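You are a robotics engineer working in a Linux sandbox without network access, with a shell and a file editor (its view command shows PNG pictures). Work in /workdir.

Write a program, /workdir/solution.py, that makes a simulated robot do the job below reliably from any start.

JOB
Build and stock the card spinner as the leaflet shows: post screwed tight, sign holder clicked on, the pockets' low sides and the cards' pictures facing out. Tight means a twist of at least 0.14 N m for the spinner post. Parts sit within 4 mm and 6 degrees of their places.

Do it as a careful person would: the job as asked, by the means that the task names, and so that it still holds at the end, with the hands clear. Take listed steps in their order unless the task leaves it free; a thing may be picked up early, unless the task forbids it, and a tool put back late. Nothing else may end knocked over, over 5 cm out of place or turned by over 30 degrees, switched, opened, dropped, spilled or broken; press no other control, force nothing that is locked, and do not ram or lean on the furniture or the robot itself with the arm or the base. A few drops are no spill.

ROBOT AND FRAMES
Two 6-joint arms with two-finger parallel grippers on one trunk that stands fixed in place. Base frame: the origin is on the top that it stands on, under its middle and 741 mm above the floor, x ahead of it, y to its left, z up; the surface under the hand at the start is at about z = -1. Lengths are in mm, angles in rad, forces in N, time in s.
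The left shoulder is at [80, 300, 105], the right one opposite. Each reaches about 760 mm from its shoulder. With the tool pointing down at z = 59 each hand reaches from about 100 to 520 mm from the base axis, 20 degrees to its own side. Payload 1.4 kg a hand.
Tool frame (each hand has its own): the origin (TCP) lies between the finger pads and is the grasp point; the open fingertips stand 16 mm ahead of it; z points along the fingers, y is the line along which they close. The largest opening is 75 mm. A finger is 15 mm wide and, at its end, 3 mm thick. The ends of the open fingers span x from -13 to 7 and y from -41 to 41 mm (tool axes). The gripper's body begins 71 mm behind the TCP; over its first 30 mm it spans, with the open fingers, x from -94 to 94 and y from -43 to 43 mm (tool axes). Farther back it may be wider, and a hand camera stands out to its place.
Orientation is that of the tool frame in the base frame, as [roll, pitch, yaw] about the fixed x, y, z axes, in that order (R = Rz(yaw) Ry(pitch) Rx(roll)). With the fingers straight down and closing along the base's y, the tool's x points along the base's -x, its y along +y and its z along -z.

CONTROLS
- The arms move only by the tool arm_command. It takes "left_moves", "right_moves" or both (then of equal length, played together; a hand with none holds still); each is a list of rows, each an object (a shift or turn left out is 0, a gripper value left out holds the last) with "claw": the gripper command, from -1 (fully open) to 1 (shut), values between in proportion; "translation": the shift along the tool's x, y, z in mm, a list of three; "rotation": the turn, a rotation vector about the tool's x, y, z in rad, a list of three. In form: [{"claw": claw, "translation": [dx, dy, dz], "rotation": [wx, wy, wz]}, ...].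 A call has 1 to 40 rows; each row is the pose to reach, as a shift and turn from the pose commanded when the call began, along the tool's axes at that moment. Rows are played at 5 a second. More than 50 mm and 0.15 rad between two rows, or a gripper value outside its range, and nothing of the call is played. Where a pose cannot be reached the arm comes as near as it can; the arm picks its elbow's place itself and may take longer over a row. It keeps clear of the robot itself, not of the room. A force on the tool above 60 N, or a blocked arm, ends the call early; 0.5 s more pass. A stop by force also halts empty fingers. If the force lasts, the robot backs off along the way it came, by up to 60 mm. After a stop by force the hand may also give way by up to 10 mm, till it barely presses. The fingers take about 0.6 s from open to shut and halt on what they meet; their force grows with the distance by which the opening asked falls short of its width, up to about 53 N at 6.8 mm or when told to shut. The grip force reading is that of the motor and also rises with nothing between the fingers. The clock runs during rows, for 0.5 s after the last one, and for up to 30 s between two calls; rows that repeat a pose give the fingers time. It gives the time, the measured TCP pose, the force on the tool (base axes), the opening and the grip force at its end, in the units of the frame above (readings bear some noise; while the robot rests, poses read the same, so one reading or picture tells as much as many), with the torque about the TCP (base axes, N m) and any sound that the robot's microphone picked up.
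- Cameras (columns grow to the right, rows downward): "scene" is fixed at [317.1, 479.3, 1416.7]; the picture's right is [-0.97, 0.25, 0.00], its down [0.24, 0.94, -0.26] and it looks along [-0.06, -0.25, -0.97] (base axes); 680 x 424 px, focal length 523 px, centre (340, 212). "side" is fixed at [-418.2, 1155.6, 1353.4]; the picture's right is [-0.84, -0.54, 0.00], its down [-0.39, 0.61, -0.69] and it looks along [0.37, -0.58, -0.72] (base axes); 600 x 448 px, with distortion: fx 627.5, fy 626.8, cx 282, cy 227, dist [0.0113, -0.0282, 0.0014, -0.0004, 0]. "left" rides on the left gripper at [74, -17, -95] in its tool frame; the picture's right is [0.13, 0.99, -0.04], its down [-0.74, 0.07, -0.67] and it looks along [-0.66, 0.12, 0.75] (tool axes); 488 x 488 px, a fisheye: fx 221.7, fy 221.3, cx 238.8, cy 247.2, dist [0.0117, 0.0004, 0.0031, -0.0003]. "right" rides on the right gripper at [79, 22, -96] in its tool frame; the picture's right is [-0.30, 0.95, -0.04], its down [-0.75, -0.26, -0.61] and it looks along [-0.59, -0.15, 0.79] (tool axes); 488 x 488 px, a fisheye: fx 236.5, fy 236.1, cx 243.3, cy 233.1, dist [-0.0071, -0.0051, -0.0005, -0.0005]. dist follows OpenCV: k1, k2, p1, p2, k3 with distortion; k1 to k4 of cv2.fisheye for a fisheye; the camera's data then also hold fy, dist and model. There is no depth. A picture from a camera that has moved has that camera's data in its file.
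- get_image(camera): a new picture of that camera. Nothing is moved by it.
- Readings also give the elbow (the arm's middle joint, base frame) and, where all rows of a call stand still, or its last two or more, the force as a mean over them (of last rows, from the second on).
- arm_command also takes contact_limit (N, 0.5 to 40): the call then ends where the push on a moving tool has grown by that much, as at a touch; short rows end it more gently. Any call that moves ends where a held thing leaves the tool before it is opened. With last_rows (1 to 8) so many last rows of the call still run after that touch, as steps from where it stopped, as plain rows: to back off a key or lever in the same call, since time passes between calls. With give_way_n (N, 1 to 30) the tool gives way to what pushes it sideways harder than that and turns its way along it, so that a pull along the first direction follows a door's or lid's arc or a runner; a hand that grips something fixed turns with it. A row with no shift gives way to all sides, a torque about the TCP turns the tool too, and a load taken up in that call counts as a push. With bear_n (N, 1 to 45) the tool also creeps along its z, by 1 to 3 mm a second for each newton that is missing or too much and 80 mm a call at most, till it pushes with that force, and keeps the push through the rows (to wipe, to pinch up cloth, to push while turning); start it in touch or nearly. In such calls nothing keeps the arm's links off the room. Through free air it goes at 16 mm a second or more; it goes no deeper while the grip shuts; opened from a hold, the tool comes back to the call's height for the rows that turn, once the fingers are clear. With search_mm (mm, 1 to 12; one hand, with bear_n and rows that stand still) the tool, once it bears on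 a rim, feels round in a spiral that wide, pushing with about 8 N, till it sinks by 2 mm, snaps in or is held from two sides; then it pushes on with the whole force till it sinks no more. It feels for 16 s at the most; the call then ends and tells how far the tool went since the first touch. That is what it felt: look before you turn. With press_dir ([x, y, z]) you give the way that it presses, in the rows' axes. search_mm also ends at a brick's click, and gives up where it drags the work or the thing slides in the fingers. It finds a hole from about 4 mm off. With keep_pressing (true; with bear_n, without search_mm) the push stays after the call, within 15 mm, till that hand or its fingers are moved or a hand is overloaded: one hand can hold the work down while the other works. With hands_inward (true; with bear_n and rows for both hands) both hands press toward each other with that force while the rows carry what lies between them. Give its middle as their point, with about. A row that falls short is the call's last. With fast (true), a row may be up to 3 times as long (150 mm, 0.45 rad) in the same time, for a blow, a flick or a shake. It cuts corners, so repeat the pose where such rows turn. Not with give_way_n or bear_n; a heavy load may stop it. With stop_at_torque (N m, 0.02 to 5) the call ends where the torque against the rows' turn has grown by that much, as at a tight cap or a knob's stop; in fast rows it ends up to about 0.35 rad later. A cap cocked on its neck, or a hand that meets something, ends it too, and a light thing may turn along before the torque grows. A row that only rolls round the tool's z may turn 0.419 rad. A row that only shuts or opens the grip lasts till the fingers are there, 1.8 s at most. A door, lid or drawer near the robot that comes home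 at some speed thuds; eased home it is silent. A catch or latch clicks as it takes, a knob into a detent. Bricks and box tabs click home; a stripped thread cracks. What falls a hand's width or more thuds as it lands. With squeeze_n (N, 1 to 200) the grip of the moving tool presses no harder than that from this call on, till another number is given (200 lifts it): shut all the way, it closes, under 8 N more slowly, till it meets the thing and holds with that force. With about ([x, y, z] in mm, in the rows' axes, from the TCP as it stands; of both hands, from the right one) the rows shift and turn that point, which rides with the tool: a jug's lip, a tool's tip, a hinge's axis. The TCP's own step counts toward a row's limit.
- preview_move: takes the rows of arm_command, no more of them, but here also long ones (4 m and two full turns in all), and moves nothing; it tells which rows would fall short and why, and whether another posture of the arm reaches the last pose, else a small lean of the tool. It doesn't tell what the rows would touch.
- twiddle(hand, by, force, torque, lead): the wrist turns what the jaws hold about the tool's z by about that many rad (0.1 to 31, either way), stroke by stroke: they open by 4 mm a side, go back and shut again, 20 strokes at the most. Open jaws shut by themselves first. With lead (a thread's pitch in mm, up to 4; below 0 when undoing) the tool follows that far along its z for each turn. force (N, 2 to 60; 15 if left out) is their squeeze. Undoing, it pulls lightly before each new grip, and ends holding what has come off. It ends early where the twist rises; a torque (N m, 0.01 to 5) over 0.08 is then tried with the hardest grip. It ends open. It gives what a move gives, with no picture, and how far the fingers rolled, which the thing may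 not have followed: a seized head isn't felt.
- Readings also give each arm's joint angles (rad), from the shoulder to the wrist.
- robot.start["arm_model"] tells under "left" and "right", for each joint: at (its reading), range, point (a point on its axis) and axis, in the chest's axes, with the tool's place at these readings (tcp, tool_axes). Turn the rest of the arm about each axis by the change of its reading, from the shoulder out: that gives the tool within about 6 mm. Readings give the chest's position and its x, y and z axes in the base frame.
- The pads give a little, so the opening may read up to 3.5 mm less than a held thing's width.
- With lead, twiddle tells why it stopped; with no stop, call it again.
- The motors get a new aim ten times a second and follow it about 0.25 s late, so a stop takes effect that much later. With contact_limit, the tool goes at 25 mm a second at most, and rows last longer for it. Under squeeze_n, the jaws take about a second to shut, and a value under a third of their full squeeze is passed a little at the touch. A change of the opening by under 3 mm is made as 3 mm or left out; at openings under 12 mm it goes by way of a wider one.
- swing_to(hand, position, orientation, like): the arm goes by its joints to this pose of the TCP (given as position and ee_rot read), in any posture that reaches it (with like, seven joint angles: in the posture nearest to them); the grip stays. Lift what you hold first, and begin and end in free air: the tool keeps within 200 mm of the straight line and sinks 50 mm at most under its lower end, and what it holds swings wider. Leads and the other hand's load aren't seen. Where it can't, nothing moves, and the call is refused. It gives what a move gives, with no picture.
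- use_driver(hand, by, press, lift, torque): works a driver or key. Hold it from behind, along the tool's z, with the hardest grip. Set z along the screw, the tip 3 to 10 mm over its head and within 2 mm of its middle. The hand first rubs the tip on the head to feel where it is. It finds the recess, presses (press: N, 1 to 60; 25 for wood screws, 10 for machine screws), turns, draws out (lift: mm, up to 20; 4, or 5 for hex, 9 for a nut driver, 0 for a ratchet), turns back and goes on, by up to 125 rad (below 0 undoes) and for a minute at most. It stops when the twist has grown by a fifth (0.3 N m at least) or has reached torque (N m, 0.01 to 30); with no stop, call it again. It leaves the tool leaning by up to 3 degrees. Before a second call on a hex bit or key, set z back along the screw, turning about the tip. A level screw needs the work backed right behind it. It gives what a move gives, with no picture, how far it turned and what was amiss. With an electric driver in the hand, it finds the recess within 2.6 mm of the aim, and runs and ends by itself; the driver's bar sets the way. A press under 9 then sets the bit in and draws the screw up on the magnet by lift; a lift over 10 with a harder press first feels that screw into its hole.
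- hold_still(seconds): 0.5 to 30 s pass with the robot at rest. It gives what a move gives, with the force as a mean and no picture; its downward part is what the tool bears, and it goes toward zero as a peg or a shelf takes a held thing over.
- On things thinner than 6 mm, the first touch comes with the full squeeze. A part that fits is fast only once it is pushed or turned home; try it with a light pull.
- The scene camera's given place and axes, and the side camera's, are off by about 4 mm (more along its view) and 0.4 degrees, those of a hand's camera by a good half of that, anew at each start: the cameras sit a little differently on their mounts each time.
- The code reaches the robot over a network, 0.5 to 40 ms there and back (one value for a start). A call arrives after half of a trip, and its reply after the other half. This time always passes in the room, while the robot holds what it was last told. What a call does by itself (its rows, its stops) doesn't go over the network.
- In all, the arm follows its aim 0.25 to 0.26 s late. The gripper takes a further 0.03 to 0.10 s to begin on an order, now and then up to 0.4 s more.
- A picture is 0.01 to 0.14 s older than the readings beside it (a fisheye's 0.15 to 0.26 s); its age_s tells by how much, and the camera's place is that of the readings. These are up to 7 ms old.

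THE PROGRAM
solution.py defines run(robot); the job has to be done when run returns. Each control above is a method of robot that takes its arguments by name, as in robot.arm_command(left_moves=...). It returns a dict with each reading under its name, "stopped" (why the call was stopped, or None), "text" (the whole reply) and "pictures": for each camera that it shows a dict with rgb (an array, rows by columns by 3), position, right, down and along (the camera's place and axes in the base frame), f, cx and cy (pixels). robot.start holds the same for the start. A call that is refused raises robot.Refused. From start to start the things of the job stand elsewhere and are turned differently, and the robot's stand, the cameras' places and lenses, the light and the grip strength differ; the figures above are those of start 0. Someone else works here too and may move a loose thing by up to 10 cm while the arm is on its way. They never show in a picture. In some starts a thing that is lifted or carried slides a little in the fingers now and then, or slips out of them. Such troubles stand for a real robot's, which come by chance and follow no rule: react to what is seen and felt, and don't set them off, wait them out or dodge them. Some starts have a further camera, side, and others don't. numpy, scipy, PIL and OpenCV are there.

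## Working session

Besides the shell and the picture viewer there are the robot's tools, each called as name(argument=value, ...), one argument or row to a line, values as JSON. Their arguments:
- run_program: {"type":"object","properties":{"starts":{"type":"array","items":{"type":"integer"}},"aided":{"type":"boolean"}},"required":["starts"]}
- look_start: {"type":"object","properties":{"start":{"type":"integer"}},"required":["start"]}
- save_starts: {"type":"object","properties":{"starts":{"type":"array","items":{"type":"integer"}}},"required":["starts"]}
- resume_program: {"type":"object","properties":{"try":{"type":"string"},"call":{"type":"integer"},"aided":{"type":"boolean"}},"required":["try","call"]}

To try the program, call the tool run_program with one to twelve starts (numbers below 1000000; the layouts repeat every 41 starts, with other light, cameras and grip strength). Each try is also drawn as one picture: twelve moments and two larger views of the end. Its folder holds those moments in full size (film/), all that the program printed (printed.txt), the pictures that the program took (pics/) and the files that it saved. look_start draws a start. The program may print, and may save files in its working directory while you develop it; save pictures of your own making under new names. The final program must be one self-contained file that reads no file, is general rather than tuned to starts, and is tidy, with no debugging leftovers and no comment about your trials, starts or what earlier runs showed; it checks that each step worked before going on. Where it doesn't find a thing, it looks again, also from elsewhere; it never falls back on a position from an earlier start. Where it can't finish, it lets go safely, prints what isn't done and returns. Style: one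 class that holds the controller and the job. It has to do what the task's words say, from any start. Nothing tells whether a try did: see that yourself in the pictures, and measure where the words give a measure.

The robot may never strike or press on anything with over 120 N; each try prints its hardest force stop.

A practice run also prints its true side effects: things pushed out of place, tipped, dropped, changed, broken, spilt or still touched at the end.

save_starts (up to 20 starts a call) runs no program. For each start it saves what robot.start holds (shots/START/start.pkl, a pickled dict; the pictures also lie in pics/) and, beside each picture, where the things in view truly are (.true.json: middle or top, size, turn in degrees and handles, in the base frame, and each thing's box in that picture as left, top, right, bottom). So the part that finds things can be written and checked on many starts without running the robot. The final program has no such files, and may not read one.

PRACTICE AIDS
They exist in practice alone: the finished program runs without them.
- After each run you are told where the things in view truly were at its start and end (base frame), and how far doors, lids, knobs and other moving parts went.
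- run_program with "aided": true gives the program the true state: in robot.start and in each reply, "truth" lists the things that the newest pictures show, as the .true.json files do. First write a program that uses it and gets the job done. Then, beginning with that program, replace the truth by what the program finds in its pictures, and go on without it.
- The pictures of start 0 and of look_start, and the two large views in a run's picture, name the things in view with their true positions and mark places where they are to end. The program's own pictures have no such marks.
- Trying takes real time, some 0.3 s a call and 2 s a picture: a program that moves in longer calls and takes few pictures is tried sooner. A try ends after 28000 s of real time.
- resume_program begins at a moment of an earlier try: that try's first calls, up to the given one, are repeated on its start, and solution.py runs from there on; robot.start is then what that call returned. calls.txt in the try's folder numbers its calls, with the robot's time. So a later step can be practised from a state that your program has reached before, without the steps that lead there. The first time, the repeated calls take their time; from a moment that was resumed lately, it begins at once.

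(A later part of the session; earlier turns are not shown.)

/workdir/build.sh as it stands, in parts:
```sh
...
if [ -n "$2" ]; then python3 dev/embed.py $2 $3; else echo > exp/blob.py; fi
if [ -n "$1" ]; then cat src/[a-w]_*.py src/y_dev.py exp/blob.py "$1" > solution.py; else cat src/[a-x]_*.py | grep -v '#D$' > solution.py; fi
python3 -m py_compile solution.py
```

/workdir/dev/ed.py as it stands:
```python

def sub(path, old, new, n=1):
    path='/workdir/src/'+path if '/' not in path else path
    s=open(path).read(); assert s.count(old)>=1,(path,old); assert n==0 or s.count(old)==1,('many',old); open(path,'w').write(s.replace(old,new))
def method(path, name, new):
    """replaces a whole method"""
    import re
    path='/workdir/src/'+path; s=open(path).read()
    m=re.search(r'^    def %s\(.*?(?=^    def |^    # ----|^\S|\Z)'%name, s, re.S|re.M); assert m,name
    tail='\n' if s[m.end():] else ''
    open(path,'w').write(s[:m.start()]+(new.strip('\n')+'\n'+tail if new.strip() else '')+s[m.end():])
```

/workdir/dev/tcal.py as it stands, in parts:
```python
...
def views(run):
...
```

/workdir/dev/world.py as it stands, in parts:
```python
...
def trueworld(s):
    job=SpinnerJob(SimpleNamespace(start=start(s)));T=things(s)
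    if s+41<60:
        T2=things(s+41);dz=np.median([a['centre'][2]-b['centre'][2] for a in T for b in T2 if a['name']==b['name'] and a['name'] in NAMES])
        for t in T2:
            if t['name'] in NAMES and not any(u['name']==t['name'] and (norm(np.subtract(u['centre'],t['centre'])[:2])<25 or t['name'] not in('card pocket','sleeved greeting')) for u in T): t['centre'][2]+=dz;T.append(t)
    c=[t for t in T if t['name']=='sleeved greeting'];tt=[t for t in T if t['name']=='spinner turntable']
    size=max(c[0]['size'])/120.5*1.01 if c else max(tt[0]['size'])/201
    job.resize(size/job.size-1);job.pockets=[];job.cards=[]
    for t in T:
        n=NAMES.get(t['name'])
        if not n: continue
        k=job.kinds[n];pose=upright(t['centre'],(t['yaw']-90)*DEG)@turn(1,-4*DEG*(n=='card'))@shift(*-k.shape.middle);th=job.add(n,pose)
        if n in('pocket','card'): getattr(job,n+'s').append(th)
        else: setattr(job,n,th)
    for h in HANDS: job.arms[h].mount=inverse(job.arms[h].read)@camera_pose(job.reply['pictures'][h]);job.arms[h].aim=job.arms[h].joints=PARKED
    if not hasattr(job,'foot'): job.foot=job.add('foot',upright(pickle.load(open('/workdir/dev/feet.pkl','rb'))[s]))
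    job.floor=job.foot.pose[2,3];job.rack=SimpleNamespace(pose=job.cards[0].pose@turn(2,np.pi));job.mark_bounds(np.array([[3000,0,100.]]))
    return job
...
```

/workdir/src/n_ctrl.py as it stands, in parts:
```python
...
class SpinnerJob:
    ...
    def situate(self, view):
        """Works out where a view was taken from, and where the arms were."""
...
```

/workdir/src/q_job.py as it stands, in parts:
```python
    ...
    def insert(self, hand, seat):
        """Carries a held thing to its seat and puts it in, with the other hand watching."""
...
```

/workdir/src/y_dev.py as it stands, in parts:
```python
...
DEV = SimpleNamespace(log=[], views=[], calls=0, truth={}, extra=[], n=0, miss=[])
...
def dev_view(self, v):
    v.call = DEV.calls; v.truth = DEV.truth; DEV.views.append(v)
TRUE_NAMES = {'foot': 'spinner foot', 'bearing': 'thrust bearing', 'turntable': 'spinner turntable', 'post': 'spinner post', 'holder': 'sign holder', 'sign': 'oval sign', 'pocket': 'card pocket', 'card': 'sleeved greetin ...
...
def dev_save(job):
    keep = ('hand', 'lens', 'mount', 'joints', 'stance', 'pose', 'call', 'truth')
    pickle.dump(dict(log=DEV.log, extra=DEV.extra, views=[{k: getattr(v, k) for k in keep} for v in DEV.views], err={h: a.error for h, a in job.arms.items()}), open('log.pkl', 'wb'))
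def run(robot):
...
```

run_program(
  starts=[131,165,153,200,204,191,186,180,175,192,168,198],
  aided=true,
)

```text
start 131: the simulator could not run this start; take another

start 165: the program did not end by itself; ended at 2635 s after 1142 calls; force stops 0; side effects: none; picture: runs/031_start165/film.png
truly, at the start (base frame, mm): thrust bearing middle [271.0, 341.0, 10.0], turned 120.0 degrees; spinner turntable middle [371.0, 469.0, 24.0], turned -168.0 degrees; oval sign middle [445.0, 297.0, 37.0], turned -109.0 degrees; card pocket middle [237.0, -53.0, 39.0], turned 83.0 degrees; sleeved greeting middle [227.0, -164.0, 72.0], turned -97.0 degrees; card pocket middle [283.0, -58.0, 39.0], turned 83.0 degrees; sleeved greeting middle [272.0, -169.0, 72.0], turned -97.0 degrees; card pocket middle [328.0, -64.0, 39.0], turned 83.0 degrees; sleeved greeting middle [318.0, -175.0, 72.0], turned -97.0 degrees; card pocket middle [373.0, -70.0, 39.0], turned 83.0 degrees; sleeved greeting middle [363.0, -181.0, 72.0], turned -97.0 degrees; card pocket middle [419.0, -76.0, 39.0], turned 83.0 degrees; sleeved greeting middle [408.0, -186.0, 72.0], turned -97.0 degrees; spinner post middle [392.0, 304.0, 63.0], turned 133.0 degrees; sign holder middle [511.0, 289.0, 10.0], turned 81.0 degrees; turntable board middle [366.0, 433.0, 8.0], turned -98.0 degrees
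truly, at the end (base frame, mm): thrust bearing middle [420.0, 135.0, 22.0], turned 98.0 degrees; spinner turntable middle [421.0, 135.0, 45.0], turned 104.0 degrees; oval sign middle [445.0, 297.0, 37.0], turned -109.0 degrees; card pocket middle [426.0, 212.0, 67.0], turned 176.0 degrees; sleeved greeting middle [497.0, 153.0, 104.0], turned 104.0 degrees; card pocket middle [496.0, 154.0, 67.0], turned 104.0 degrees; sleeved greeting middle [426.0, 215.0, 104.0], turned 175.0 degrees; card pocket middle [349.0, 164.0, 67.0], turned -112.0 degrees; sleeved greeting middle [348.0, 163.0, 104.0], turned -111.0 degrees; card pocket middle [371.0, 76.0, 67.0], turned -40.0 degrees; sleeved greeting middle [371.0, 75.0, 104.0], turned -40.0 degrees; card pocket middle [461.0, 69.0, 67.0], turned 32.0 degrees; sleeved greeting middle [463.0, 66.0, 104.0], turned 32.0 degrees; spinner post middle [420.0, 135.0, 126.0], turned -97.0 degrees; sign holder middle [511.0, 289.0, 10.0], turned 81.0 degrees; tea towel middle [239.0, -449.0, 17.0], its own corners [[226.0, -576.0, -3.0], [293.0, -444.0, -2.0], [224.0, -355.0, -3.0], [137.0, -506.0, -3.0]], 22% lying open
Looking again: the holder is no longer where it was.

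start 153: the simulator could not run this start; take another

start 200: the program ran to its end; ended at 1868 s after 848 calls; force stops 0; side effects: none; picture: runs/031_start200/film.png
truly, at the start (base frame, mm): thrust bearing middle [78.0, 480.0, 5.0], turned -148.0 degrees; spinner turntable middle [104.0, 634.0, 19.0], turned -108.0 degrees; oval sign middle [225.0, 562.0, 31.0], turned 101.0 degrees; card pocket middle [161.0, 150.0, 33.0], turned 103.0 degrees; sleeved greeting middle [183.0, 45.0, 64.0], turned -77.0 degrees; card pocket middle [204.0, 161.0, 33.0], turned 103.0 degrees; sleeved greeting middle [226.0, 56.0, 64.0], turned -77.0 degrees; card pocket middle [247.0, 171.0, 33.0], turned 103.0 degrees; sleeved greeting middle [269.0, 66.0, 64.0], turned -77.0 degrees; card pocket middle [290.0, 181.0, 33.0], turned 103.0 degrees; sleeved greeting middle [312.0, 76.0, 64.0], turned -77.0 degrees; card pocket middle [333.0, 191.0, 33.0], turned 103.0 degrees; sleeved greeting middle [355.0, 87.0, 64.0], turned -77.0 degrees; spinner post middle [175.0, 534.0, 56.0], turned 71.0 degrees; sign holder middle [128.0, 499.0, 14.0], turned 157.0 degrees; card spinner leaflet middle [492.0, 322.0, 124.0], turned -80.0 degrees
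truly, at the end (base frame, mm): thrust bearing middle [241.0, 313.0, 16.0], turned 88.0 degrees; spinner turntable middle [240.0, 314.0, 39.0], turned 12.0 degrees; oval sign middle [225.0, 562.0, 31.0], turned 101.0 degrees; card pocket middle [162.0, 150.0, 33.0], turned 103.0 degrees; sleeved greeting middle [183.0, 45.0, 64.0], turned -77.0 degrees; card pocket middle [176.0, 276.0, 60.0], turned -61.0 degrees; sleeved greeting middle [226.0, 56.0, 64.0], turned -77.0 degrees; card pocket middle [313.0, 306.0, 60.0], turned 84.0 degrees; sleeved greeting middle [269.0, 66.0, 64.0], turned -77.0 degrees; card pocket middle [270.0, 381.0, 60.0], turned 155.0 degrees; sleeved greeting middle [312.0, 76.0, 64.0], turned -77.0 degrees; card pocket middle [255.0, 241.0, 60.0], turned 12.0 degrees; sleeved greeting middle [355.0, 86.0, 64.0], turned -77.0 degrees; spinner post middle [240.0, 313.0, 116.0], turned 167.0 degrees; sign holder middle [128.0, 498.0, 14.0], turned 157.0 degrees; spinner foot middle [240.0, 313.0, 32.0], turned 39.0 degrees
Looking again: the bearing is not between the fingers.
Looking again: there is no way for the pocket.
Looking again: there is no way for the pocket.
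Looking again: there is no way for the pocket.
Looking again: there is no way for the pocket.
Stopping: there is no way for the pocket.
Not done: the pockets in their slots, the cards in the pockets, the holder clicked on, the sign in its holder.

start 204: the program ran to its end; ended at 361 s after 219 calls; force stops 0; side effects: none; picture: runs/031_start204/film.png
truly, at the start (base frame, mm): thrust bearing middle [49.0, 505.0, 8.0], turned -131.0 degrees; spinner turntable middle [70.0, 656.0, 21.0], turned 165.0 degrees; oval sign middle [194.0, 572.0, 33.0], turned -59.0 degrees; card pocket middle [146.0, 147.0, 35.0], turned 106.0 degrees; sleeved greeting middle [178.0, 47.0, 66.0], turned -74.0 degrees; card pocket middle [188.0, 158.0, 35.0], turned 106.0 degrees; sleeved greeting middle [219.0, 59.0, 66.0], turned -74.0 degrees; card pocket middle [229.0, 170.0, 35.0], turned -73.0 degrees; sleeved greeting middle [261.0, 70.0, 66.0], turned -74.0 degrees; card pocket middle [270.0, 182.0, 35.0], turned 106.0 degrees; sleeved greeting middle [302.0, 82.0, 66.0], turned -74.0 degrees; card pocket middle [312.0, 194.0, 35.0], turned 106.0 degrees; sleeved greeting middle [343.0, 94.0, 66.0], turned -74.0 degrees; spinner post middle [123.0, 553.0, 57.0], turned 46.0 degrees; sign holder middle [97.0, 524.0, 17.0], turned 11.0 degrees; card spinner leaflet middle [446.0, 366.0, 128.0], turned -82.0 degrees
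truly, at the end (base frame, mm): thrust bearing middle [247.0, 396.0, 54.0], turned -151.0 degrees; spinner turntable middle [70.0, 656.0, 21.0], turned 165.0 degrees; oval sign middle [194.0, 572.0, 33.0], turned -59.0 degrees; card pocket middle [146.0, 147.0, 35.0], turned 106.0 degrees; sleeved greeting middle [178.0, 47.0, 66.0], turned -74.0 degrees; card pocket middle [188.0, 158.0, 35.0], turned 106.0 degrees; sleeved greeting middle [219.0, 59.0, 66.0], turned -74.0 degrees; card pocket middle [229.0, 170.0, 35.0], turned -73.0 degrees; sleeved greeting middle [261.0, 70.0, 66.0], turned -74.0 degrees; card pocket middle [270.0, 182.0, 35.0], turned 106.0 degrees; sleeved greeting middle [302.0, 82.0, 66.0], turned -74.0 degrees; card pocket middle [312.0, 194.0, 35.0], turned 106.0 degrees; sleeved greeting middle [343.0, 94.0, 66.0], turned -74.0 degrees; spinner post middle [123.0, 553.0, 57.0], turned 46.0 degrees; sign holder middle [97.0, 524.0, 17.0], turned 11.0 degrees; tea towel middle [295.0, -210.0, 16.0], its own corners [[330.0, -333.0, -4.0], [343.0, -185.0, -3.0], [245.0, -128.0, -4.0], [221.0, -301.0, -4.0]], 22% lying open
Stopping: a part does not go home.
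Not done: the bearing on the foot, the turntable on the bearing, the post screwed tight, the pockets in their slots, the cards in the pockets, the holder clicked on, the sign in its holder.

start 191: the program ran to its end; ended at 553 s after 289 calls; force stops 0; side effects: none; picture: runs/031_start191/film.png
truly, at the start (base frame, mm): thrust bearing middle [213.0, 217.0, 7.0], turned -59.0 degrees; spinner turntable middle [253.0, 356.0, 20.0], turned 66.0 degrees; oval sign middle [362.0, 247.0, 31.0], turned -55.0 degrees; card pocket middle [263.0, -176.0, 33.0], turned 103.0 degrees; sleeved greeting middle [282.0, -274.0, 62.0], turned -77.0 degrees; card pocket middle [302.0, -167.0, 33.0], turned 103.0 degrees; sleeved greeting middle [322.0, -264.0, 62.0], turned -77.0 degrees; card pocket middle [342.0, -157.0, 33.0], turned 103.0 degrees; sleeved greeting middle [362.0, -255.0, 62.0], turned -77.0 degrees; card pocket middle [382.0, -148.0, 33.0], turned 103.0 degrees; sleeved greeting middle [408.0, -244.0, 62.0], turned -77.0 degrees; card pocket middle [422.0, -138.0, 33.0], turned 103.0 degrees; sleeved greeting middle [442.0, -236.0, 62.0], turned -77.0 degrees; spinner post middle [328.0, 233.0, 54.0], turned -33.0 degrees; sign holder middle [274.0, 218.0, 16.0], turned -146.0 degrees; pocket rack middle [353.0, -204.0, 8.0], turned -77.0 degrees
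truly, at the end (base frame, mm): thrust bearing middle [378.0, 47.0, 18.0], turned -134.0 degrees; spinner turntable middle [378.0, 47.0, 39.0], turned -27.0 degrees; oval sign middle [463.0, 402.0, -2.0], turned -159.0 degrees; card pocket middle [263.0, -176.0, 33.0], turned 103.0 degrees; sleeved greeting middle [282.0, -274.0, 62.0], turned -77.0 degrees; card pocket middle [302.0, -167.0, 33.0], turned 103.0 degrees; sleeved greeting middle [322.0, -264.0, 62.0], turned -77.0 degrees; card pocket middle [342.0, -157.0, 33.0], turned 103.0 degrees; sleeved greeting middle [362.0, -255.0, 62.0], turned -77.0 degrees; card pocket middle [382.0, -148.0, 33.0], turned 103.0 degrees; sleeved greeting middle [408.0, -244.0, 62.0], turned -77.0 degrees; card pocket middle [422.0, -138.0, 33.0], turned 103.0 degrees; sleeved greeting middle [442.0, -236.0, 62.0], turned -77.0 degrees; spinner post middle [362.0, 220.0, 10.0], turned 160.0 degrees; sign holder middle [274.0, 218.0, 16.0], turned -145.0 degrees; turntable board middle [261.0, 325.0, 6.0], turned -76.0 degrees
Looking again: there is no way for the post.
Stopping: the post is lost or has fallen over.
Not done: the post screwed tight, the pockets in their slots, the cards in the pockets, the holder clicked on, the sign in its holder.

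start 186: the program ran to its end; ended at 2680 s after 1180 calls; force stops 0; side effects: none; picture: runs/031_start186/film.png
truly, at the start (base frame, mm): thrust bearing middle [255.0, 143.0, 12.0], turned -146.0 degrees; spinner turntable middle [353.0, 261.0, 26.0], turned 173.0 degrees; oval sign middle [411.0, 136.0, 38.0], turned 85.0 degrees; card pocket middle [210.0, -232.0, 40.0], turned 78.0 degrees; sleeved greeting middle [186.0, -335.0, 71.0], turned -102.0 degrees; card pocket middle [253.0, -241.0, 40.0], turned 78.0 degrees; sleeved greeting middle [228.0, -344.0, 71.0], turned -102.0 degrees; card pocket middle [295.0, -250.0, 40.0], turned -100.0 degrees; sleeved greeting middle [271.0, -353.0, 71.0], turned -102.0 degrees; card pocket middle [338.0, -258.0, 40.0], turned 78.0 degrees; sleeved greeting middle [314.0, -361.0, 71.0], turned -102.0 degrees; card pocket middle [381.0, -267.0, 40.0], turned 78.0 degrees; sleeved greeting middle [356.0, -370.0, 71.0], turned -102.0 degrees; spinner post middle [342.0, 114.0, 62.0], turned 47.0 degrees; sign holder middle [306.0, 134.0, 21.0], turned 89.0 degrees; turntable board middle [347.0, 227.0, 11.0], turned -100.0 degrees
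truly, at the end (base frame, mm): thrust bearing middle [372.0, -67.0, 23.0], turned -172.0 degrees; spinner turntable middle [373.0, -67.0, 46.0], turned 159.0 degrees; oval sign middle [373.0, -67.0, 211.0], turned 136.0 degrees; card pocket middle [315.0, -21.0, 67.0], turned -129.0 degrees; sleeved greeting middle [390.0, -138.0, 102.0], turned 15.0 degrees; card pocket middle [399.0, 2.0, 67.0], turned 159.0 degrees; sleeved greeting middle [399.0, 5.0, 102.0], turned 159.0 degrees; card pocket middle [392.0, -137.0, 67.0], turned 15.0 degrees; sleeved greeting middle [310.0, -107.0, 102.0], turned -56.0 degrees; card pocket middle [446.0, -70.0, 67.0], turned 87.0 degrees; sleeved greeting middle [313.0, -20.0, 102.0], turned -129.0 degrees; card pocket middle [311.0, -107.0, 67.0], turned -57.0 degrees; sleeved greeting middle [448.0, -69.0, 102.0], turned 88.0 degrees; spinner post middle [373.0, -67.0, 123.0], turned -57.0 degrees; sign holder middle [373.0, -67.0, 183.0], turned 60.0 degrees; tea towel middle [195.0, -617.0, 20.0], its own corners [[183.0, -744.0, 0.0], [249.0, -612.0, 1.0], [179.0, -523.0, 0.0], [93.0, -675.0, 0.0]], 22% lying open
The spinner is built and stocked.

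start 180: the simulator could not run this start; take another

start 175: the simulator could not run this start; take another

start 192: the program ran to its end; ended at 2840 s after 1265 calls; force stops 0; side effects: none; picture: runs/031_start192/film.png
truly, at the start (base frame, mm): thrust bearing middle [201.0, 104.0, 7.0], turned -26.0 degrees; spinner turntable middle [265.0, 249.0, 21.0], turned -64.0 degrees; oval sign middle [370.0, 114.0, 33.0], turned 41.0 degrees; card pocket middle [292.0, -272.0, 35.0], turned 102.0 degrees; sleeved greeting middle [312.0, -379.0, 67.0], turned -78.0 degrees; card pocket middle [335.0, -263.0, 35.0], turned 102.0 degrees; sleeved greeting middle [355.0, -370.0, 67.0], turned -78.0 degrees; card pocket middle [379.0, -253.0, 35.0], turned 102.0 degrees; sleeved greeting middle [399.0, -360.0, 67.0], turned -78.0 degrees; card pocket middle [423.0, -243.0, 35.0], turned 102.0 degrees; sleeved greeting middle [443.0, -350.0, 67.0], turned -78.0 degrees; card pocket middle [467.0, -233.0, 35.0], turned -77.0 degrees; sleeved greeting middle [487.0, -341.0, 67.0], turned -78.0 degrees; spinner post middle [317.0, 97.0, 58.0], turned 93.0 degrees; sign holder middle [267.0, 96.0, 16.0], turned 37.0 degrees; turntable board middle [269.0, 214.0, 5.0], turned -84.0 degrees
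truly, at the end (base frame, mm): thrust bearing middle [380.0, -39.0, 18.0], turned -57.0 degrees; spinner turntable middle [379.0, -38.0, 41.0], turned -119.0 degrees; oval sign middle [380.0, -38.0, 211.0], turned 46.0 degrees; card pocket middle [313.0, -1.0, 62.0], turned -119.0 degrees; sleeved greeting middle [456.0, -29.0, 99.0], turned 97.0 degrees; card pocket middle [325.0, -90.0, 62.0], turned -47.0 degrees; sleeved greeting middle [393.0, 39.0, 99.0], turned 169.0 degrees; card pocket middle [393.0, 36.0, 62.0], turned 169.0 degrees; sleeved greeting middle [311.0, 0.0, 99.0], turned -118.0 degrees; card pocket middle [412.0, -106.0, 62.0], turned 25.0 degrees; sleeved greeting middle [324.0, -92.0, 99.0], turned -47.0 degrees; card pocket middle [455.0, -28.0, 62.0], turned 97.0 degrees; sleeved greeting middle [413.0, -106.0, 99.0], turned 25.0 degrees; spinner post middle [380.0, -38.0, 120.0], turned -5.0 degrees; sign holder middle [380.0, -38.0, 182.0], turned 21.0 degrees; yellow t-shirt middle [185.0, 509.0, 22.0], its own corners (two of the hem, then the upper outer ends) [[194.0, 560.0, -5.0], [203.0, 495.0, -6.0], [223.0, 430.0, -6.0], [134.0, 564.0, -6.0]], the middle of its top edge [182.0, 452.0, 15.0], 20% lying open
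The spinner is built and stocked.

start 168: the program ran to its end; ended at 2819 s after 1254 calls; force stops 0; side effects: none; picture: runs/031_start168/film.png
truly, at the start (base frame, mm): thrust bearing middle [276.0, 191.0, 12.0], turned 67.0 degrees; spinner turntable middle [367.0, 303.0, 25.0], turned -16.0 degrees; oval sign middle [440.0, 176.0, 36.0], turned 16.0 degrees; card pocket middle [237.0, -174.0, 38.0], turned 87.0 degrees; sleeved greeting middle [234.0, -273.0, 67.0], turned -93.0 degrees; card pocket middle [277.0, -176.0, 38.0], turned 87.0 degrees; sleeved greeting middle [275.0, -275.0, 67.0], turned -93.0 degrees; card pocket middle [318.0, -179.0, 38.0], turned 87.0 degrees; sleeved greeting middle [315.0, -278.0, 67.0], turned -93.0 degrees; card pocket middle [359.0, -181.0, 38.0], turned 87.0 degrees; sleeved greeting middle [356.0, -280.0, 67.0], turned -93.0 degrees; card pocket middle [399.0, -183.0, 38.0], turned 87.0 degrees; sleeved greeting middle [396.0, -282.0, 67.0], turned -93.0 degrees; spinner post middle [375.0, 193.0, 59.0], turned -59.0 degrees; sign holder middle [324.0, 183.0, 21.0], turned 145.0 degrees; turntable board middle [362.0, 271.0, 10.0], turned -99.0 degrees
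truly, at the end (base frame, mm): thrust bearing middle [396.0, -22.0, 22.0], turned 160.0 degrees; spinner turntable middle [396.0, -23.0, 43.0], turned 170.0 degrees; oval sign middle [396.0, -23.0, 197.0], turned -45.0 degrees; card pocket middle [338.0, 8.0, 63.0], turned -118.0 degrees; sleeved greeting middle [408.0, 44.0, 96.0], turned 171.0 degrees; card pocket middle [464.0, -14.0, 63.0], turned 98.0 degrees; sleeved greeting middle [467.0, -14.0, 96.0], turned 98.0 degrees; card pocket middle [426.0, -84.0, 63.0], turned 26.0 degrees; sleeved greeting middle [428.0, -86.0, 96.0], turned 26.0 degrees; card pocket middle [347.0, -70.0, 63.0], turned -46.0 degrees; sleeved greeting middle [341.0, 6.0, 96.0], turned -118.0 degrees; card pocket middle [408.0, 45.0, 63.0], turned 171.0 degrees; sleeved greeting middle [345.0, -72.0, 96.0], turned -46.0 degrees; spinner post middle [396.0, -22.0, 115.0], turned 5.0 degrees; sign holder middle [396.0, -22.0, 171.0], turned 130.0 degrees; tea towel middle [256.0, -576.0, 21.0], its own corners [[251.0, -704.0, 1.0], [310.0, -568.0, 2.0], [235.0, -483.0, 1.0], [158.0, -639.0, 1.0]], 22% lying open
The spinner is built and stocked.

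start 198: the program ran to its end; ended at 196 s after 113 calls; force stops 0; side effects: none; picture: runs/031_start198/film.png
truly, at the start (base frame, mm): thrust bearing middle [440.0, 268.0, 3.0], turned -89.0 degrees; spinner turntable middle [377.0, 390.0, 20.0], turned -103.0 degrees; oval sign middle [401.0, 176.0, 32.0], turned 97.0 degrees; card pocket middle [224.0, -185.0, 34.0], turned 89.0 degrees; sleeved greeting middle [219.0, -288.0, 64.0], turned -91.0 degrees; card pocket middle [267.0, -186.0, 34.0], turned 89.0 degrees; sleeved greeting middle [262.0, -289.0, 64.0], turned -91.0 degrees; card pocket middle [309.0, -187.0, 34.0], turned 89.0 degrees; sleeved greeting middle [303.0, -291.0, 64.0], turned -91.0 degrees; card pocket middle [352.0, -187.0, 34.0], turned 89.0 degrees; sleeved greeting middle [347.0, -291.0, 64.0], turned -91.0 degrees; card pocket middle [394.0, -188.0, 34.0], turned 87.0 degrees; sleeved greeting middle [389.0, -292.0, 64.0], turned -91.0 degrees; spinner post middle [370.0, 176.0, 56.0], turned 12.0 degrees; sign holder middle [334.0, 230.0, 16.0], turned -162.0 degrees; turntable board middle [322.0, 275.0, 5.0], turned -88.0 degrees
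truly, at the end (base frame, mm): thrust bearing middle [440.0, 268.0, 3.0], turned -89.0 degrees; spinner turntable middle [377.0, 390.0, 20.0], turned -103.0 degrees; oval sign middle [401.0, 176.0, 32.0], turned 97.0 degrees; card pocket middle [224.0, -185.0, 34.0], turned 89.0 degrees; sleeved greeting middle [219.0, -288.0, 64.0], turned -91.0 degrees; card pocket middle [267.0, -186.0, 34.0], turned 89.0 degrees; sleeved greeting middle [262.0, -289.0, 64.0], turned -91.0 degrees; card pocket middle [309.0, -187.0, 34.0], turned 89.0 degrees; sleeved greeting middle [303.0, -291.0, 64.0], turned -91.0 degrees; card pocket middle [352.0, -187.0, 34.0], turned 89.0 degrees; sleeved greeting middle [347.0, -291.0, 64.0], turned -91.0 degrees; card pocket middle [394.0, -188.0, 34.0], turned 87.0 degrees; sleeved greeting middle [389.0, -292.0, 64.0], turned -91.0 degrees; spinner post middle [370.0, 176.0, 56.0], turned 12.0 degrees; sign holder middle [334.0, 230.0, 16.0], turned -162.0 degrees; tea towel middle [271.0, -571.0, 15.0], its own corners [[273.0, -699.0, -5.0], [324.0, -560.0, -4.0], [245.0, -479.0, -5.0], [176.0, -639.0, -5.0]], 22% lying open
Stopping: no hand can take the bearing to its place.
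Not done: the bearing on the foot, the turntable on the bearing, the post screwed tight, the pockets in their slots, the cards in the pockets, the holder clicked on, the sign in its holder.
```

```bash
cd /workdir; free -g | head -2; ls runs/031*/ -d; ls runs/031_start165 | head -40 | tr '\n' ' '; tail -5 runs/031_start165/trace.txt | cut -c1-200; tail -3 runs/031_start165/printed.txt; tail -2 runs/031_start165/calls.txt | cut -c1-200; dev/tt 031 "LEVEL|MISHAP|FOUND|TRACE|PRESS" 150; grep -c . /tmp/p24.txt; grep -E "STUCK|no hand" /tmp/p24.txt
```

```text
               total        used        free      shared  buff/cache   available
Mem:               3           0           3           0           0           3
runs/031_start131/
runs/031_start153/
runs/031_start165/
runs/031_start168/
runs/031_start175/
runs/031_start180/
runs/031_start186/
runs/031_start191/
runs/031_start192/
runs/031_start198/
runs/031_start200/
runs/031_start204/
calls.txt film film.png pics printed.txt solution.py state_bearing1.pkl state_card1.pkl state_card1s.pkl state_card2.pkl state_card2s.pkl state_card3.pkl state_card3s.pkl state_card4.pkl state_card5.pkl state_mishap1105.pkl state_pocket1.pkl state_pocket1s.pkl state_pocket2.pkl state_pocket2s.pkl state_pocket3.pkl state_pocket3s.pkl state_pocket4.pkl state_pocket5.pkl state_post1.pkl state_survey.pkl state_turntable1.pkl trace.txt route left 1 [ 0.9  -0.55 -0.05  1.4   0.    0.  ]
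  1136 l follow<travel 23 [178.1 443.1 306.4] lag [-0.   2.4  0.2] F [-2  2 -3] Tz -0.03 gap 75.1 0.1 t 2607.4
route right 1 [ 0.98  0.32 -0.25  0.41 -0.18 -0.01]
  1139 r follow<travel 22 [391.7 120.9 232.8] lag [ 0.2 -2.3  3.7] F [2 2 2] Tz 0.06 gap 74.8 0.1 t 2618.9
route right 1 [-0.6  -0.55 -0.05  1.4  -0.   -0.  ]
Looking again: the holder is no longer where it was.
1141 2626.1 s get_image
1142 2635.0 s arm_command
131:LEVEL 1.13 -0.17 1.01 0.05 0.73 0.25 1. -0.28
153:LEVEL 5.76 0.47 0.56 0. 0.77 0.01 0.55 0.03
165:LEVEL 0.9 -0.16 0.58 0.3 0.4 0.3 0.56 -0.04
165:MISHAP the holder is no longer where it was call 1105
165:TRACE turntable 0.4 0.38 0.38 0.24 0.24 0.4 0.4 0.28 0.24 0.31 0.35 0.24 0.25 0.39 0.39 0.24 0.25 0.41 0.41 0.24 0.24 0.2 0.17 0.14 0.15 0.19 0.4 
165:FOUND turntable 0.4 2215 0.1 1.1 0.5 0. -0. -0.4 err -3.2 -0.3 -2. yaw -0 tilt 0.0/0
168:LEVEL 0.87 -0.1 0.97 -0.08 0.63 0.19 0.85 -0.14
168:PRESS 12 -0.42 0.22 -0.9 {snap}
175:LEVEL 0.49 -0.17 0.62 0.07 -0.05 0.08 0.53 0.03
180:LEVEL 0.97 0.04 0.99 0.08 0.9 0.32 1.05 0.04
186:LEVEL 0.97 -0.21 0.82 -0.19 0.77 0.16 0.81 0.03
186:PRESS 30 -0.09 -1.22 2.25 set
186:PRESS 18 -0.57 -3.89 -5.57 {snap}
191:LEVEL 0.59 -0.08 0.62 0.07 0.55 -0.14 0.52 0.05
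191:MISHAP there is no way for the post call 226
191:TRACE turntable 0.57 0.4 0.57 0.57 0.4 0.39 0.57 0.57 0.4 0.39 0.57 0.57 0.41 0.39 0.57 0.57 0.4 0.4 0.57 0.57 0.4 
191:FOUND turntable 0.57 2004 -0.6 1. -0.9 -0. 0. 0.6 err -2.4 -2.7 -3.6 yaw 0 tilt 0.0/2
191:TRACE post 0.1 0.12 0.17
191:FOUND post 0.16 416 20.3 -71.5 -1.2 0. 0. -0. err -14.3 -61. 39.2 tilt 0.0/83
191:TRACE post 0.12 0.17 0.15 0.23
191:FOUND post 0.23 550 0.1 -675.6 2.3 0. 0. -0. err -34.5 -665.1 42.7 tilt 0.0/83
192:LEVEL 1.22 0.03 0.92 0.3 0.67 0.36 0.66 0.36
192:PRESS 39 -3.72 -4.64 -13.11 {snap}
198:LEVEL 1.05 0.04 1.01 0.34 0.89 0.1 0.94 0.13
200:LEVEL 0.99 0.14 0.93 0.15 0.83 -0.03 0.87 0.31
200:MISHAP the bearing is not between the fingers call 117
200:TRACE foot 0.66 0.66 0.66 0.66 0.66 0.66
200:FOUND foot 0.66 1224 0.2 -0.1 0.2 0. -0. -0. err -2.6 0.4 1.5 tilt 0.0/0
200:TRACE bearing 0.7 0.7
200:FOUND bearing 0.7 285 0.2 0.6 0.9 -0. -0. -0. err -2.5 -1.1 0.9 tilt 0.0/0
200:MISHAP there is no way for the pocket call 675
200:TRACE turntable 0.66 0.49 0.39 0.33 0.23 0.26 0.3 0.29 0.21 0.42 0.31 0.36 0.46 0.66 0.51 0.37 0.5 0.52 0.6 0.38 0.43
200:FOUND turntable 0.66 621 0.4 -0.9 -0.6 -0. 0. 0.2 err -2. -0.3 -1. yaw 0 tilt 0.0/0
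200:MISHAP there is no way for the pocket call 684
200:TRACE turntable 0.61 0.54 0.46 0.35 0.24 0.23 0.31 0.29 0.22 0.39 0.34 0.4 0.38 0.61 0.45 0.42 0.56 0.5 0.54 0.46 0.47 0.23 0.27 0.24 0.24 0.25 0.
200:FOUND turntable 0.61 654 -0.7 -0.3 -0.6 -0. -0. 0.2 err -2.6 -0.6 -1.7 yaw 0 tilt 0.0/0
200:MISHAP there is no way for the pocket call 693
200:TRACE turntable 0.64 0.47 0.43 0.3 0.22 0.26 0.26 0.23 0.22 0.26 0.28 0.4 0.46 0.64 0.48 0.49 0.54 0.59 0.48 0.49 0.47
200:FOUND turntable 0.64 669 0.6 0.2 0.3 0. 0. -0.1 err -2. -0.4 -1.4 yaw 0 tilt 0.0/0
200:MISHAP there is no way for the pocket call 761
200:TRACE turntable 0.71 0.45 0.33 0.32 0.31 0.5 0.42 0.35 0.38 0.71 0.71 0.43 0.42 0.57 0.58 0.4 0.37 0.4 0.36 0.32 0.31 0.24 0.24 0.25 0.25 0.5 0.35
200:FOUND turntable 0.71 819 1.5 -0.6 -0. 0. 0. -0.2 err -2. -0.5 -0. yaw 0 tilt 0.0/0
200:MISHAP there is no way for the pocket call 834
204:LEVEL 1.59 -0.44 1.14 0.12 0.26 0.57 1.37 -0.11
82
36 90 l0|l0|l0|l0l1(-12)l0(-60)l1STUCK 14
40 90 l0|l0|l0|l0l0l1l2STUCK 12
36 90 l0|l0|l0|l0l0l0(60)l1STUCK 10
```

```bash
cd /workdir && python3 - <<'E'
import sys; sys.path.insert(0,'/workdir/dev')
from ed import *
sub('y_dev.py',"DEV.views.append(v)","DEV.views.append(SimpleNamespace(**{k: getattr(self.situate(v), k) for k in ('hand', 'lens', 'mount', 'joints', 'stance', 'pose', 'call', 'truth')}))")
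sub('y_dev.py',"{k: getattr(self.situate(v), k)","{k: getattr(v, k)")
sub('y_dev.py',"    v.call = DEV.calls;","    self.situate(v); v.call = DEV.calls;")
E
dev/seg runs/031_start191 217 228 230 2>/dev/null || cat dev/seg
```

```text
(no output)
```

```bash
cd /workdir && cat dev/seg; sed -n '/^MOVE post/,/^MISHAP/p' runs/031_start191/trace.txt | cut -c1-260; grep -h "left the tool" runs/0[23]*/trace.txt | cut -c1-60,150-260
```

```text
#!/bin/bash
# seg run first_call last_call [width] : trace between two calls
awk -v a=$2 -v b=$3 '/^  [0-9]+ [lr] /{c=$1} c>=a&&c<=b' /workdir/runs/$1/trace.txt | grep -v "File \"\|~~\|^route\|self\.\|job\.\|Traceback\|try: exp\|raise Run" | sed -E 's/np.float64//g; s/\.0([], ])/\1/g; s/\.([] ])/\1/g; s/ t [0-9.]+//; s/glide<//; s/Tz [-0-9.]+ //' | tr -d "()[]'," | sed -E 's/ +/ /g' | cut -c1-${4:-130}
MOVE post left 0.59 to foot pitch 40 [ 0.  0. 78.] call 216 t 389.0
route left 1 [-0.24 -0.61  0.76  0.75  0.    0.04]
  217 l follow<travel 11 [284.6 243.5 129.8] lag [0.2 1.3 0.2] F [2 0 3] Tz -0.03 gap 30.4 0.0 t 399.6
fit 38 post [219] share [0.73] 114 d [ 0.8  0.3 -0.  -0.  -0.  -0. ] err [ 0.5 -2.5 -3.6] tilt 0.0/0
   settle [-0.2 -0.8 -1.7] bias [0. 0. 0.]
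  221 l glide<take_hold 8 [323.7 232.7  88.1] lag [1.  0.3 0.8] F [0 1 0] Tz -0.05 gap 30.4 0.1 t 404.1
   settle [-0.2 -0.6 -1.2] bias [0. 0. 0.]
  223 l move_fingers<take_hold 4 [323.4 232.2  84.1] lag [ 0.8 -0.2  0.8] F [0 0 1] Tz 0.0 gap 13.7 57.6 t 407.1
  224 l glide<lift 8 [321.9 232.7 108.7] lag [-1.6  0.5 -5.4] F [-1  0 -2] Tz -0.02 gap 13.7 58.0 t 409.3
route left 1 [-0.64  0.06  0.13  0.7  -0.08  0.13]
  225 l follow<travel 9 [374.4  83.6 165.6] lag [ 0.6 36.5  0.4] F [0 0 0] Tz 0.02 gap 0.0 40.6 t 411.7 heard: thud stopped in row 7 (left hand): the held thing left the tool; the commanded pose is now the measured one
  226 l aim_afresh<follow 0 [374.2  83.3 165.5] lag [-0.1 -0.1 -0.1] F [0 0 0] Tz 0.02 gap 0.0 40.9 t 412.5
MISHAP there is no way for the post call 226
  184 l glide<carry_out 7 [374.2 304.7  73. ] lag [13.8  1.9hing left the tool; the commanded pose is now the measured one
  176 l follow<travel 30 [281.2 574.9 139.8] lag [-31.1 357. thing left the tool; the commanded pose is now the measured one
  183 l glide<lift 4 [256.8 224.9  65.1] lag [ 0.8 -0.4 -0.9t the tool; the commanded pose is now the measured one
  225 l follow<travel 9 [374.4  83.6 165.6] lag [ 0.6 36.5   held thing left the tool; the commanded pose is now the measured one
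  116 l glide<lift 6 [ 76.  480.1  35.5] lag [ 0.4  0.1 -2.2left the tool; the commanded pose is now the measured one
  150 l glide<slide_home 4 [244.8 396.6  48.9] lag [-0.1  0.hing left the tool; the commanded pose is now the measured one
  184 l glide<slide_home 5 [239.2 400.8  35.5] lag [-2.7  1.thing left the tool; the commanded pose is now the measured one
```

View /workdir/runs/031_start191/film.png

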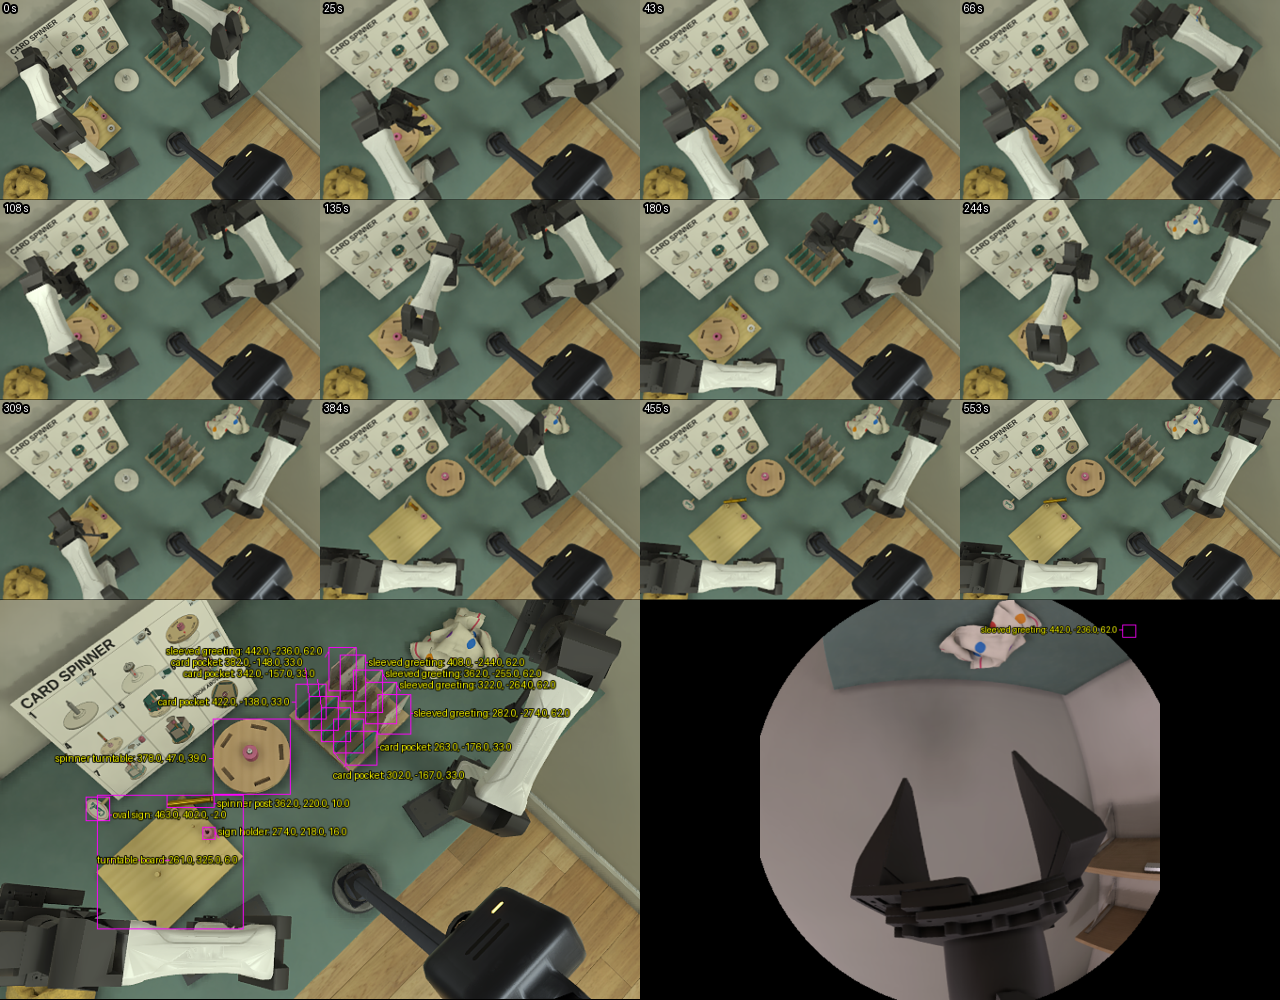

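```bash
cd /workdir && dev/tt 031_start198 "seek|world (bear|turn|foot|hold|sign|post)" 130; dev/tt 031_start153 "world (bear|turn|foot|hold|sign|post)|^MOVE|DONE" 130 | head -12; dev/seg 031_start204 136 219 150 | grep -v "anchor\|^stack\|settle" | head -60
```

```text
seek turntable array374.07 391.99 -2.36 23 0.73 0.67
seek foot array388.83 27.44 -8.43 0 0.57 0.54
seek full rack array 306.82 -185.85 -8.59 -1 0.45 0.35
seek post array368.45 177.99 -1.82 0 0.6 0.5
seek holder array329.97 231.69 -0.24 0 0.49 0.31
seek bearing array 250.8 -473.42 -7.7 0 0.35 0.2
seek sign array398.05 178.02 0.93 8 0.51 0.35
 world turntable 373.1 391.6 -0.5 23 err -3.9 1.6 -3.3 yaw 0 tilt 0.0/0
 world foot 387.5 27.8 -7.6 0 err -3.5 1.8 -1.6 tilt 0.0/0
 world post 366.7 178. -0.5 0 err -3.3 2. -3.6 tilt 0.0/0
 world holder 330. 231.7 -0.2 0 err -4. 1.7 -2.9 tilt 0.0/0
 world bearing 250.8 -473.4 -7.7 0 err -189.2 -741.4 -6.1 tilt 0.0/18
 world sign 398. 178. 0.9 8 err -3. 2. -2.2 yaw 1 tilt 0.0/0
 world turntable 411.1 473.9 3.3 41 err -4.9 -0.1 2.6 yaw -1 tilt 0.0/5
 world foot 349.7 178.1 -8.7 0 err -3.3 1.1 -1.4 tilt 0.0/0
 world post 344. 342.6 -0.2 0 err -4. 0.6 -1.8 tilt 0.0/0
 world holder 284.9 319.3 -4.7 0 err -4.1 0.3 -5.2 tilt 0.0/0
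 world bearing 230.1 337.6 -7.5 0 err -3.9 -0.4 -7.9 tilt 0.0/0
 world sign 369.6 328.6 2.3 -24 err -6.4 -0.4 1.4 yaw 0 tilt 0.0/0
MOVE bearing left 0 to foot pitch 0 0. 0. 11. call 110 t 197.4
DONE bearing 0.65 76 0.38 0.2 -0.4 -2.9 0.1 0.4 -0. err -4.4 0.1 0.2 tilt 0.0/0 set
MOVE turntable left 0.2 to foot pitch -16 0. 0. 25. call 170 t 317.9
DONE turntable 0.79 711 0.79 1.3 -0. -0.1 0. -3. -1. err -5.2 -0.3 -1.8 yaw 1 tilt 0.0/0 set
MOVE post left 0.38 to foot pitch 32 0. 0. 81. call 227 t 409.2
 136 l enter 2 244.3 397.3 98.1 lag -0.5 1.2 1.1 F 0 0 0 gap 33.8 35.3
 137 l enter 2 244 397 94.8 lag -0.7 0.9 0.8 F 0 0 -1 gap 33.8 34.3
 138 l enter 2 244.1 396.8 91.5 lag -1.1 1.3 0.5 F 1 1 0 gap 33.8 35.1
 139 l enter 2 244 396.7 88.8 lag -0.9 0.4 0.8 F 0 1 -1 gap 33.8 35.3
 140 l enter 2 244.7 397.6 85.4 lag -0.6 1.6 0.4 F 1 0 0 gap 33.8 35
 141 l enter 2 245.3 398.1 82.2 lag 0.6 1.5 0.2 F 0 1 -1 gap 33.8 35.1
 142 l enter 2 244.3 397.3 78 lag -0.3 0.6 -1 F 0 0 1 gap 33.8 35.3
 143 l enter 2 244.2 397.2 78 lag -0.6 0.8 2 F 0 2 2 gap 33.8 35.4
 144 l enter 2 244.1 397.1 74.1 lag -0.9 1.3 1.1 F 0 0 2 gap 33.8 34.7
PECK bearing 0.2 0.6 -0 -0.1 40.9 aim 39.18 mouth 49.07
 145 l slide_home 4 244.2 397 73 lag -0.7 0.8 5.3 F -1 2 4 gap 34.6 5.4
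 146 l slide_home 2 244 397 69.2 lag -0.9 0.8 2.7 F 0 0 3 gap 34.2 4.7
 147 l slide_home 2 244.4 397.1 64.7 lag -0.3 0.5 1.9 F 0 0 3 gap 34.2 3.8
 148 l slide_home 2 244.3 396.9 59.1 lag -0.6 0.8 0.9 F -1 0 2 gap 34.2 3.4
 149 l slide_home 4 244.8 397.1 53.7 lag -0.1 0.8 1 F 1 0 2 gap 33.8 2.2
 150 l slide_home 4 244.8 396.6 48.9 lag -0.1 0.4 1.5 F 0 1 -1 gap 33.1 4.7 stopped in row 3 left hand: the held thing left the tool; the commanded po
 151 l aim_afresh<glide 0 244.8 396.6 48.8 lag -0 0.1 -0.1 F 0 1 0 gap 33.1 5.2
 152 l slide_home 4 244.8 396.8 43.7 lag -0.2 0.9 1.3 F 1 2 2 gap 32.7 3.8
 153 l slide_home 2 244.6 397.2 39.3 lag -0.5 1.4 2.1 F -2 1 3 gap 31.9 5.4
 154 l slide_home 2 244.6 397.2 35.6 lag -0.3 1.2 2.8 F 2 -1 3 gap 31.5 2.9
HOME 0.5 0.4 2.3 2.11
 155 l let_go<carry_out 1 244.7 397.2 35.2 lag -0.4 1.3 2.4 F -2 -1 1 gap 31.5 2.9
 156 l let_go<carry_out 1 244.7 397.6 35.3 lag -0 0.6 0.9 F 2 0 0 gap 31.5 2.8
 157 l move_fingers<let_go 4 244.6 397.5 35.3 lag -0.1 0.5 0.9 F 1 0 0 gap 52.4 0.1
 158 l let_go 5 244.9 397.3 54 lag -0.3 0.5 -2.3 F -1 0 -1 gap 52.4 0.1
fit 29 bearing 160 162 share 0.26 121 d -0.2 0.5 -0.2 -0.2 -0.1 0 err -3.5 1.1 -39.7 tilt 0.2/3
fit 30 bearing 160 162 share 0.21 0.17 0.15 0.19 0.33 0.59 0.64 0.64 0.62 0.43 0.27 0.25 0.22 113 d -0.4 0.3 -0.9 0 0.9 0 err -3.7 1 -0.4 tilt 0.9/3
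DONE bearing 0.64 113 0.64 -0.4 0.3 39.1 0 0.9 0 err -3.6 0.6 -39.5 tilt 0.0/3 set
 163 l follow<travel 2 243.4 396.2 89.4 lag -0.6 -1.5 -3.9 F 0 0 -2 gap 52.4 0.1
 168 l take_hold 4 242 396.9 78 lag -0.3 -1.2 1.6 F 1 0 0 gap 52.4 0
 172 l move_fingers<take_hold 4 242.9 398.6 71.7 lag -0.1 -0 0.6 F 0 0 1 gap 33.1 36.1
 173 l slide_home 5 242.6 398.9 68.3 lag 0.5 -0.2 5.2 F 0 -1 5 gap 33.8 5.9
 174 l slide_home 2 242.6 399 65.7 lag 0.4 -0.1 6 F 0 0 4 gap 33.8 6.5
 175 l slide_home 2 242.4 399.4 63.7 lag 0.2 0.3 6.6 F 0 -1 6 gap 33.8 5.8
 176 l slide_home 2 242.5 399.4 63.4 lag 0.7 -0.3 8.3 F -1 1 10 gap 33.8 5.9
 177 l slide_home 2 242.2 399.5 63.4 lag 0.1 0.3 8.6 F 0 0 9 gap 33.8 5.5
 178 l slide_home 16 242 399.8 62.1 lag 0.2 -0.1 1.3 F 0 -2 1 gap 33.1 38.6
ROCK 30.75 -1.68 0.85 29.48
 179 l slide_home 4 241.7 399.9 61.3 lag -0.4 0.8 6.5 F -1 -1 10 gap 33.8 6.2
 180 l slide_home 2 241.9 399.7 61.1 lag -0.2 0.5 8.4 F -1 1 13 gap 33.8 5.9
 181 l slide_home 16 242.1 400.2 59.9 lag 0.3 0.3 1.4 F 0 -3 0 gap 33.1 39
ROCK 28.46 -1.68 1.24 27.27
 182 l slide_home 4 241.7 399.6 58.5 lag -0.5 0.5 6 F -1 -1 12 gap 33.8 6.1
 183 l slide_home 2 241.3 400.1 48.4 lag -1 1.2 -1.5 F 0 1 4 gap 33.4 4.7
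 184 l slide_home 5 239.2 400.8 35.5 lag -2.7 1.1 -4.3 F 0 -2 2 gap 31.5 5.5 stopped in row 5 left hand: the held thing left the tool; the commanded p
 185 l aim_afresh<glide 0 240.4 401 35.7 lag 1.1 0.3 0.2 F -1 0 1 gap 31.9 6.5
 186 l slide_home 4 240.2 401.1 29.3 lag -1.8 1.6 0.2 F 0 2 9 gap 31.2 4.4
HOME -3.9 1.1 -3.4 7.5
 187 l let_go<carry_out 3 241 400.4 30 lag -1.3 1.4 0.9 F -2 0 2 gap 31.2 3.9
 188 l let_go<carry_out 1 240.9 400.5 30 lag -0.3 0.2 0.3 F 0 0 2 gap 31.2 3.9
 189 l move_fingers<let_go 4 240.9 400.5 30.1 lag -0.4 0.4 0.4 F 0 1 2 gap 52.1 0
 190 l let_go 5 240.2 400.5 47.2 lag -0.1 -0.7 -2.6 F 0 -1 -1 gap 52.1 0.1
fit 31 bearing 192 194 share 0.29 114 d -0.1 -0.1 0.7 -0 0.1 0 err -3.8 1.5 -33.8 tilt 0.1/3
fit 32 bearing 192 194 share 0.26 0.21 0.28 0.33 0.35 0.59 0.59 0.57 0.34 0.23 0.24 0.27 0.25 118 d -0.3 -0.7 -0.7 -0.2 0.6 0 err -4.2 1 -0.2 tilt 0.7
DONE bearing 0.59 118 0.59 -0.3 -0.7 34.3 -0.2 0.6 0 err -3.7 1.5 -34.5 tilt 0.0/3 set
 195 l follow<travel 2 241.3 397.5 87.6 lag -1.4 -1.2 -0.8 F 0 0 -1 gap 52.1 0
 199 l take_hold 4 242.5 397.3 72.2 lag -0.5 0.1 1.4 F -2 -2 -1 gap 52.1 0.1
 201 l move_fingers<take_hold 4 243.1 398.3 67.3 lag 0.5 0.4 0.5 F -1 1 2 gap 33.4 35.7
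 202 l slide_home 4 243.3 397.7 66.6 lag 0.1 -0.3 6.3 F -1 0 4 gap 33.8 5.9
 203 l slide_home 2 243.1 398.1 62.5 lag -0.1 0.2 2.9 F 0 0 4 gap 33.8 5.4
```

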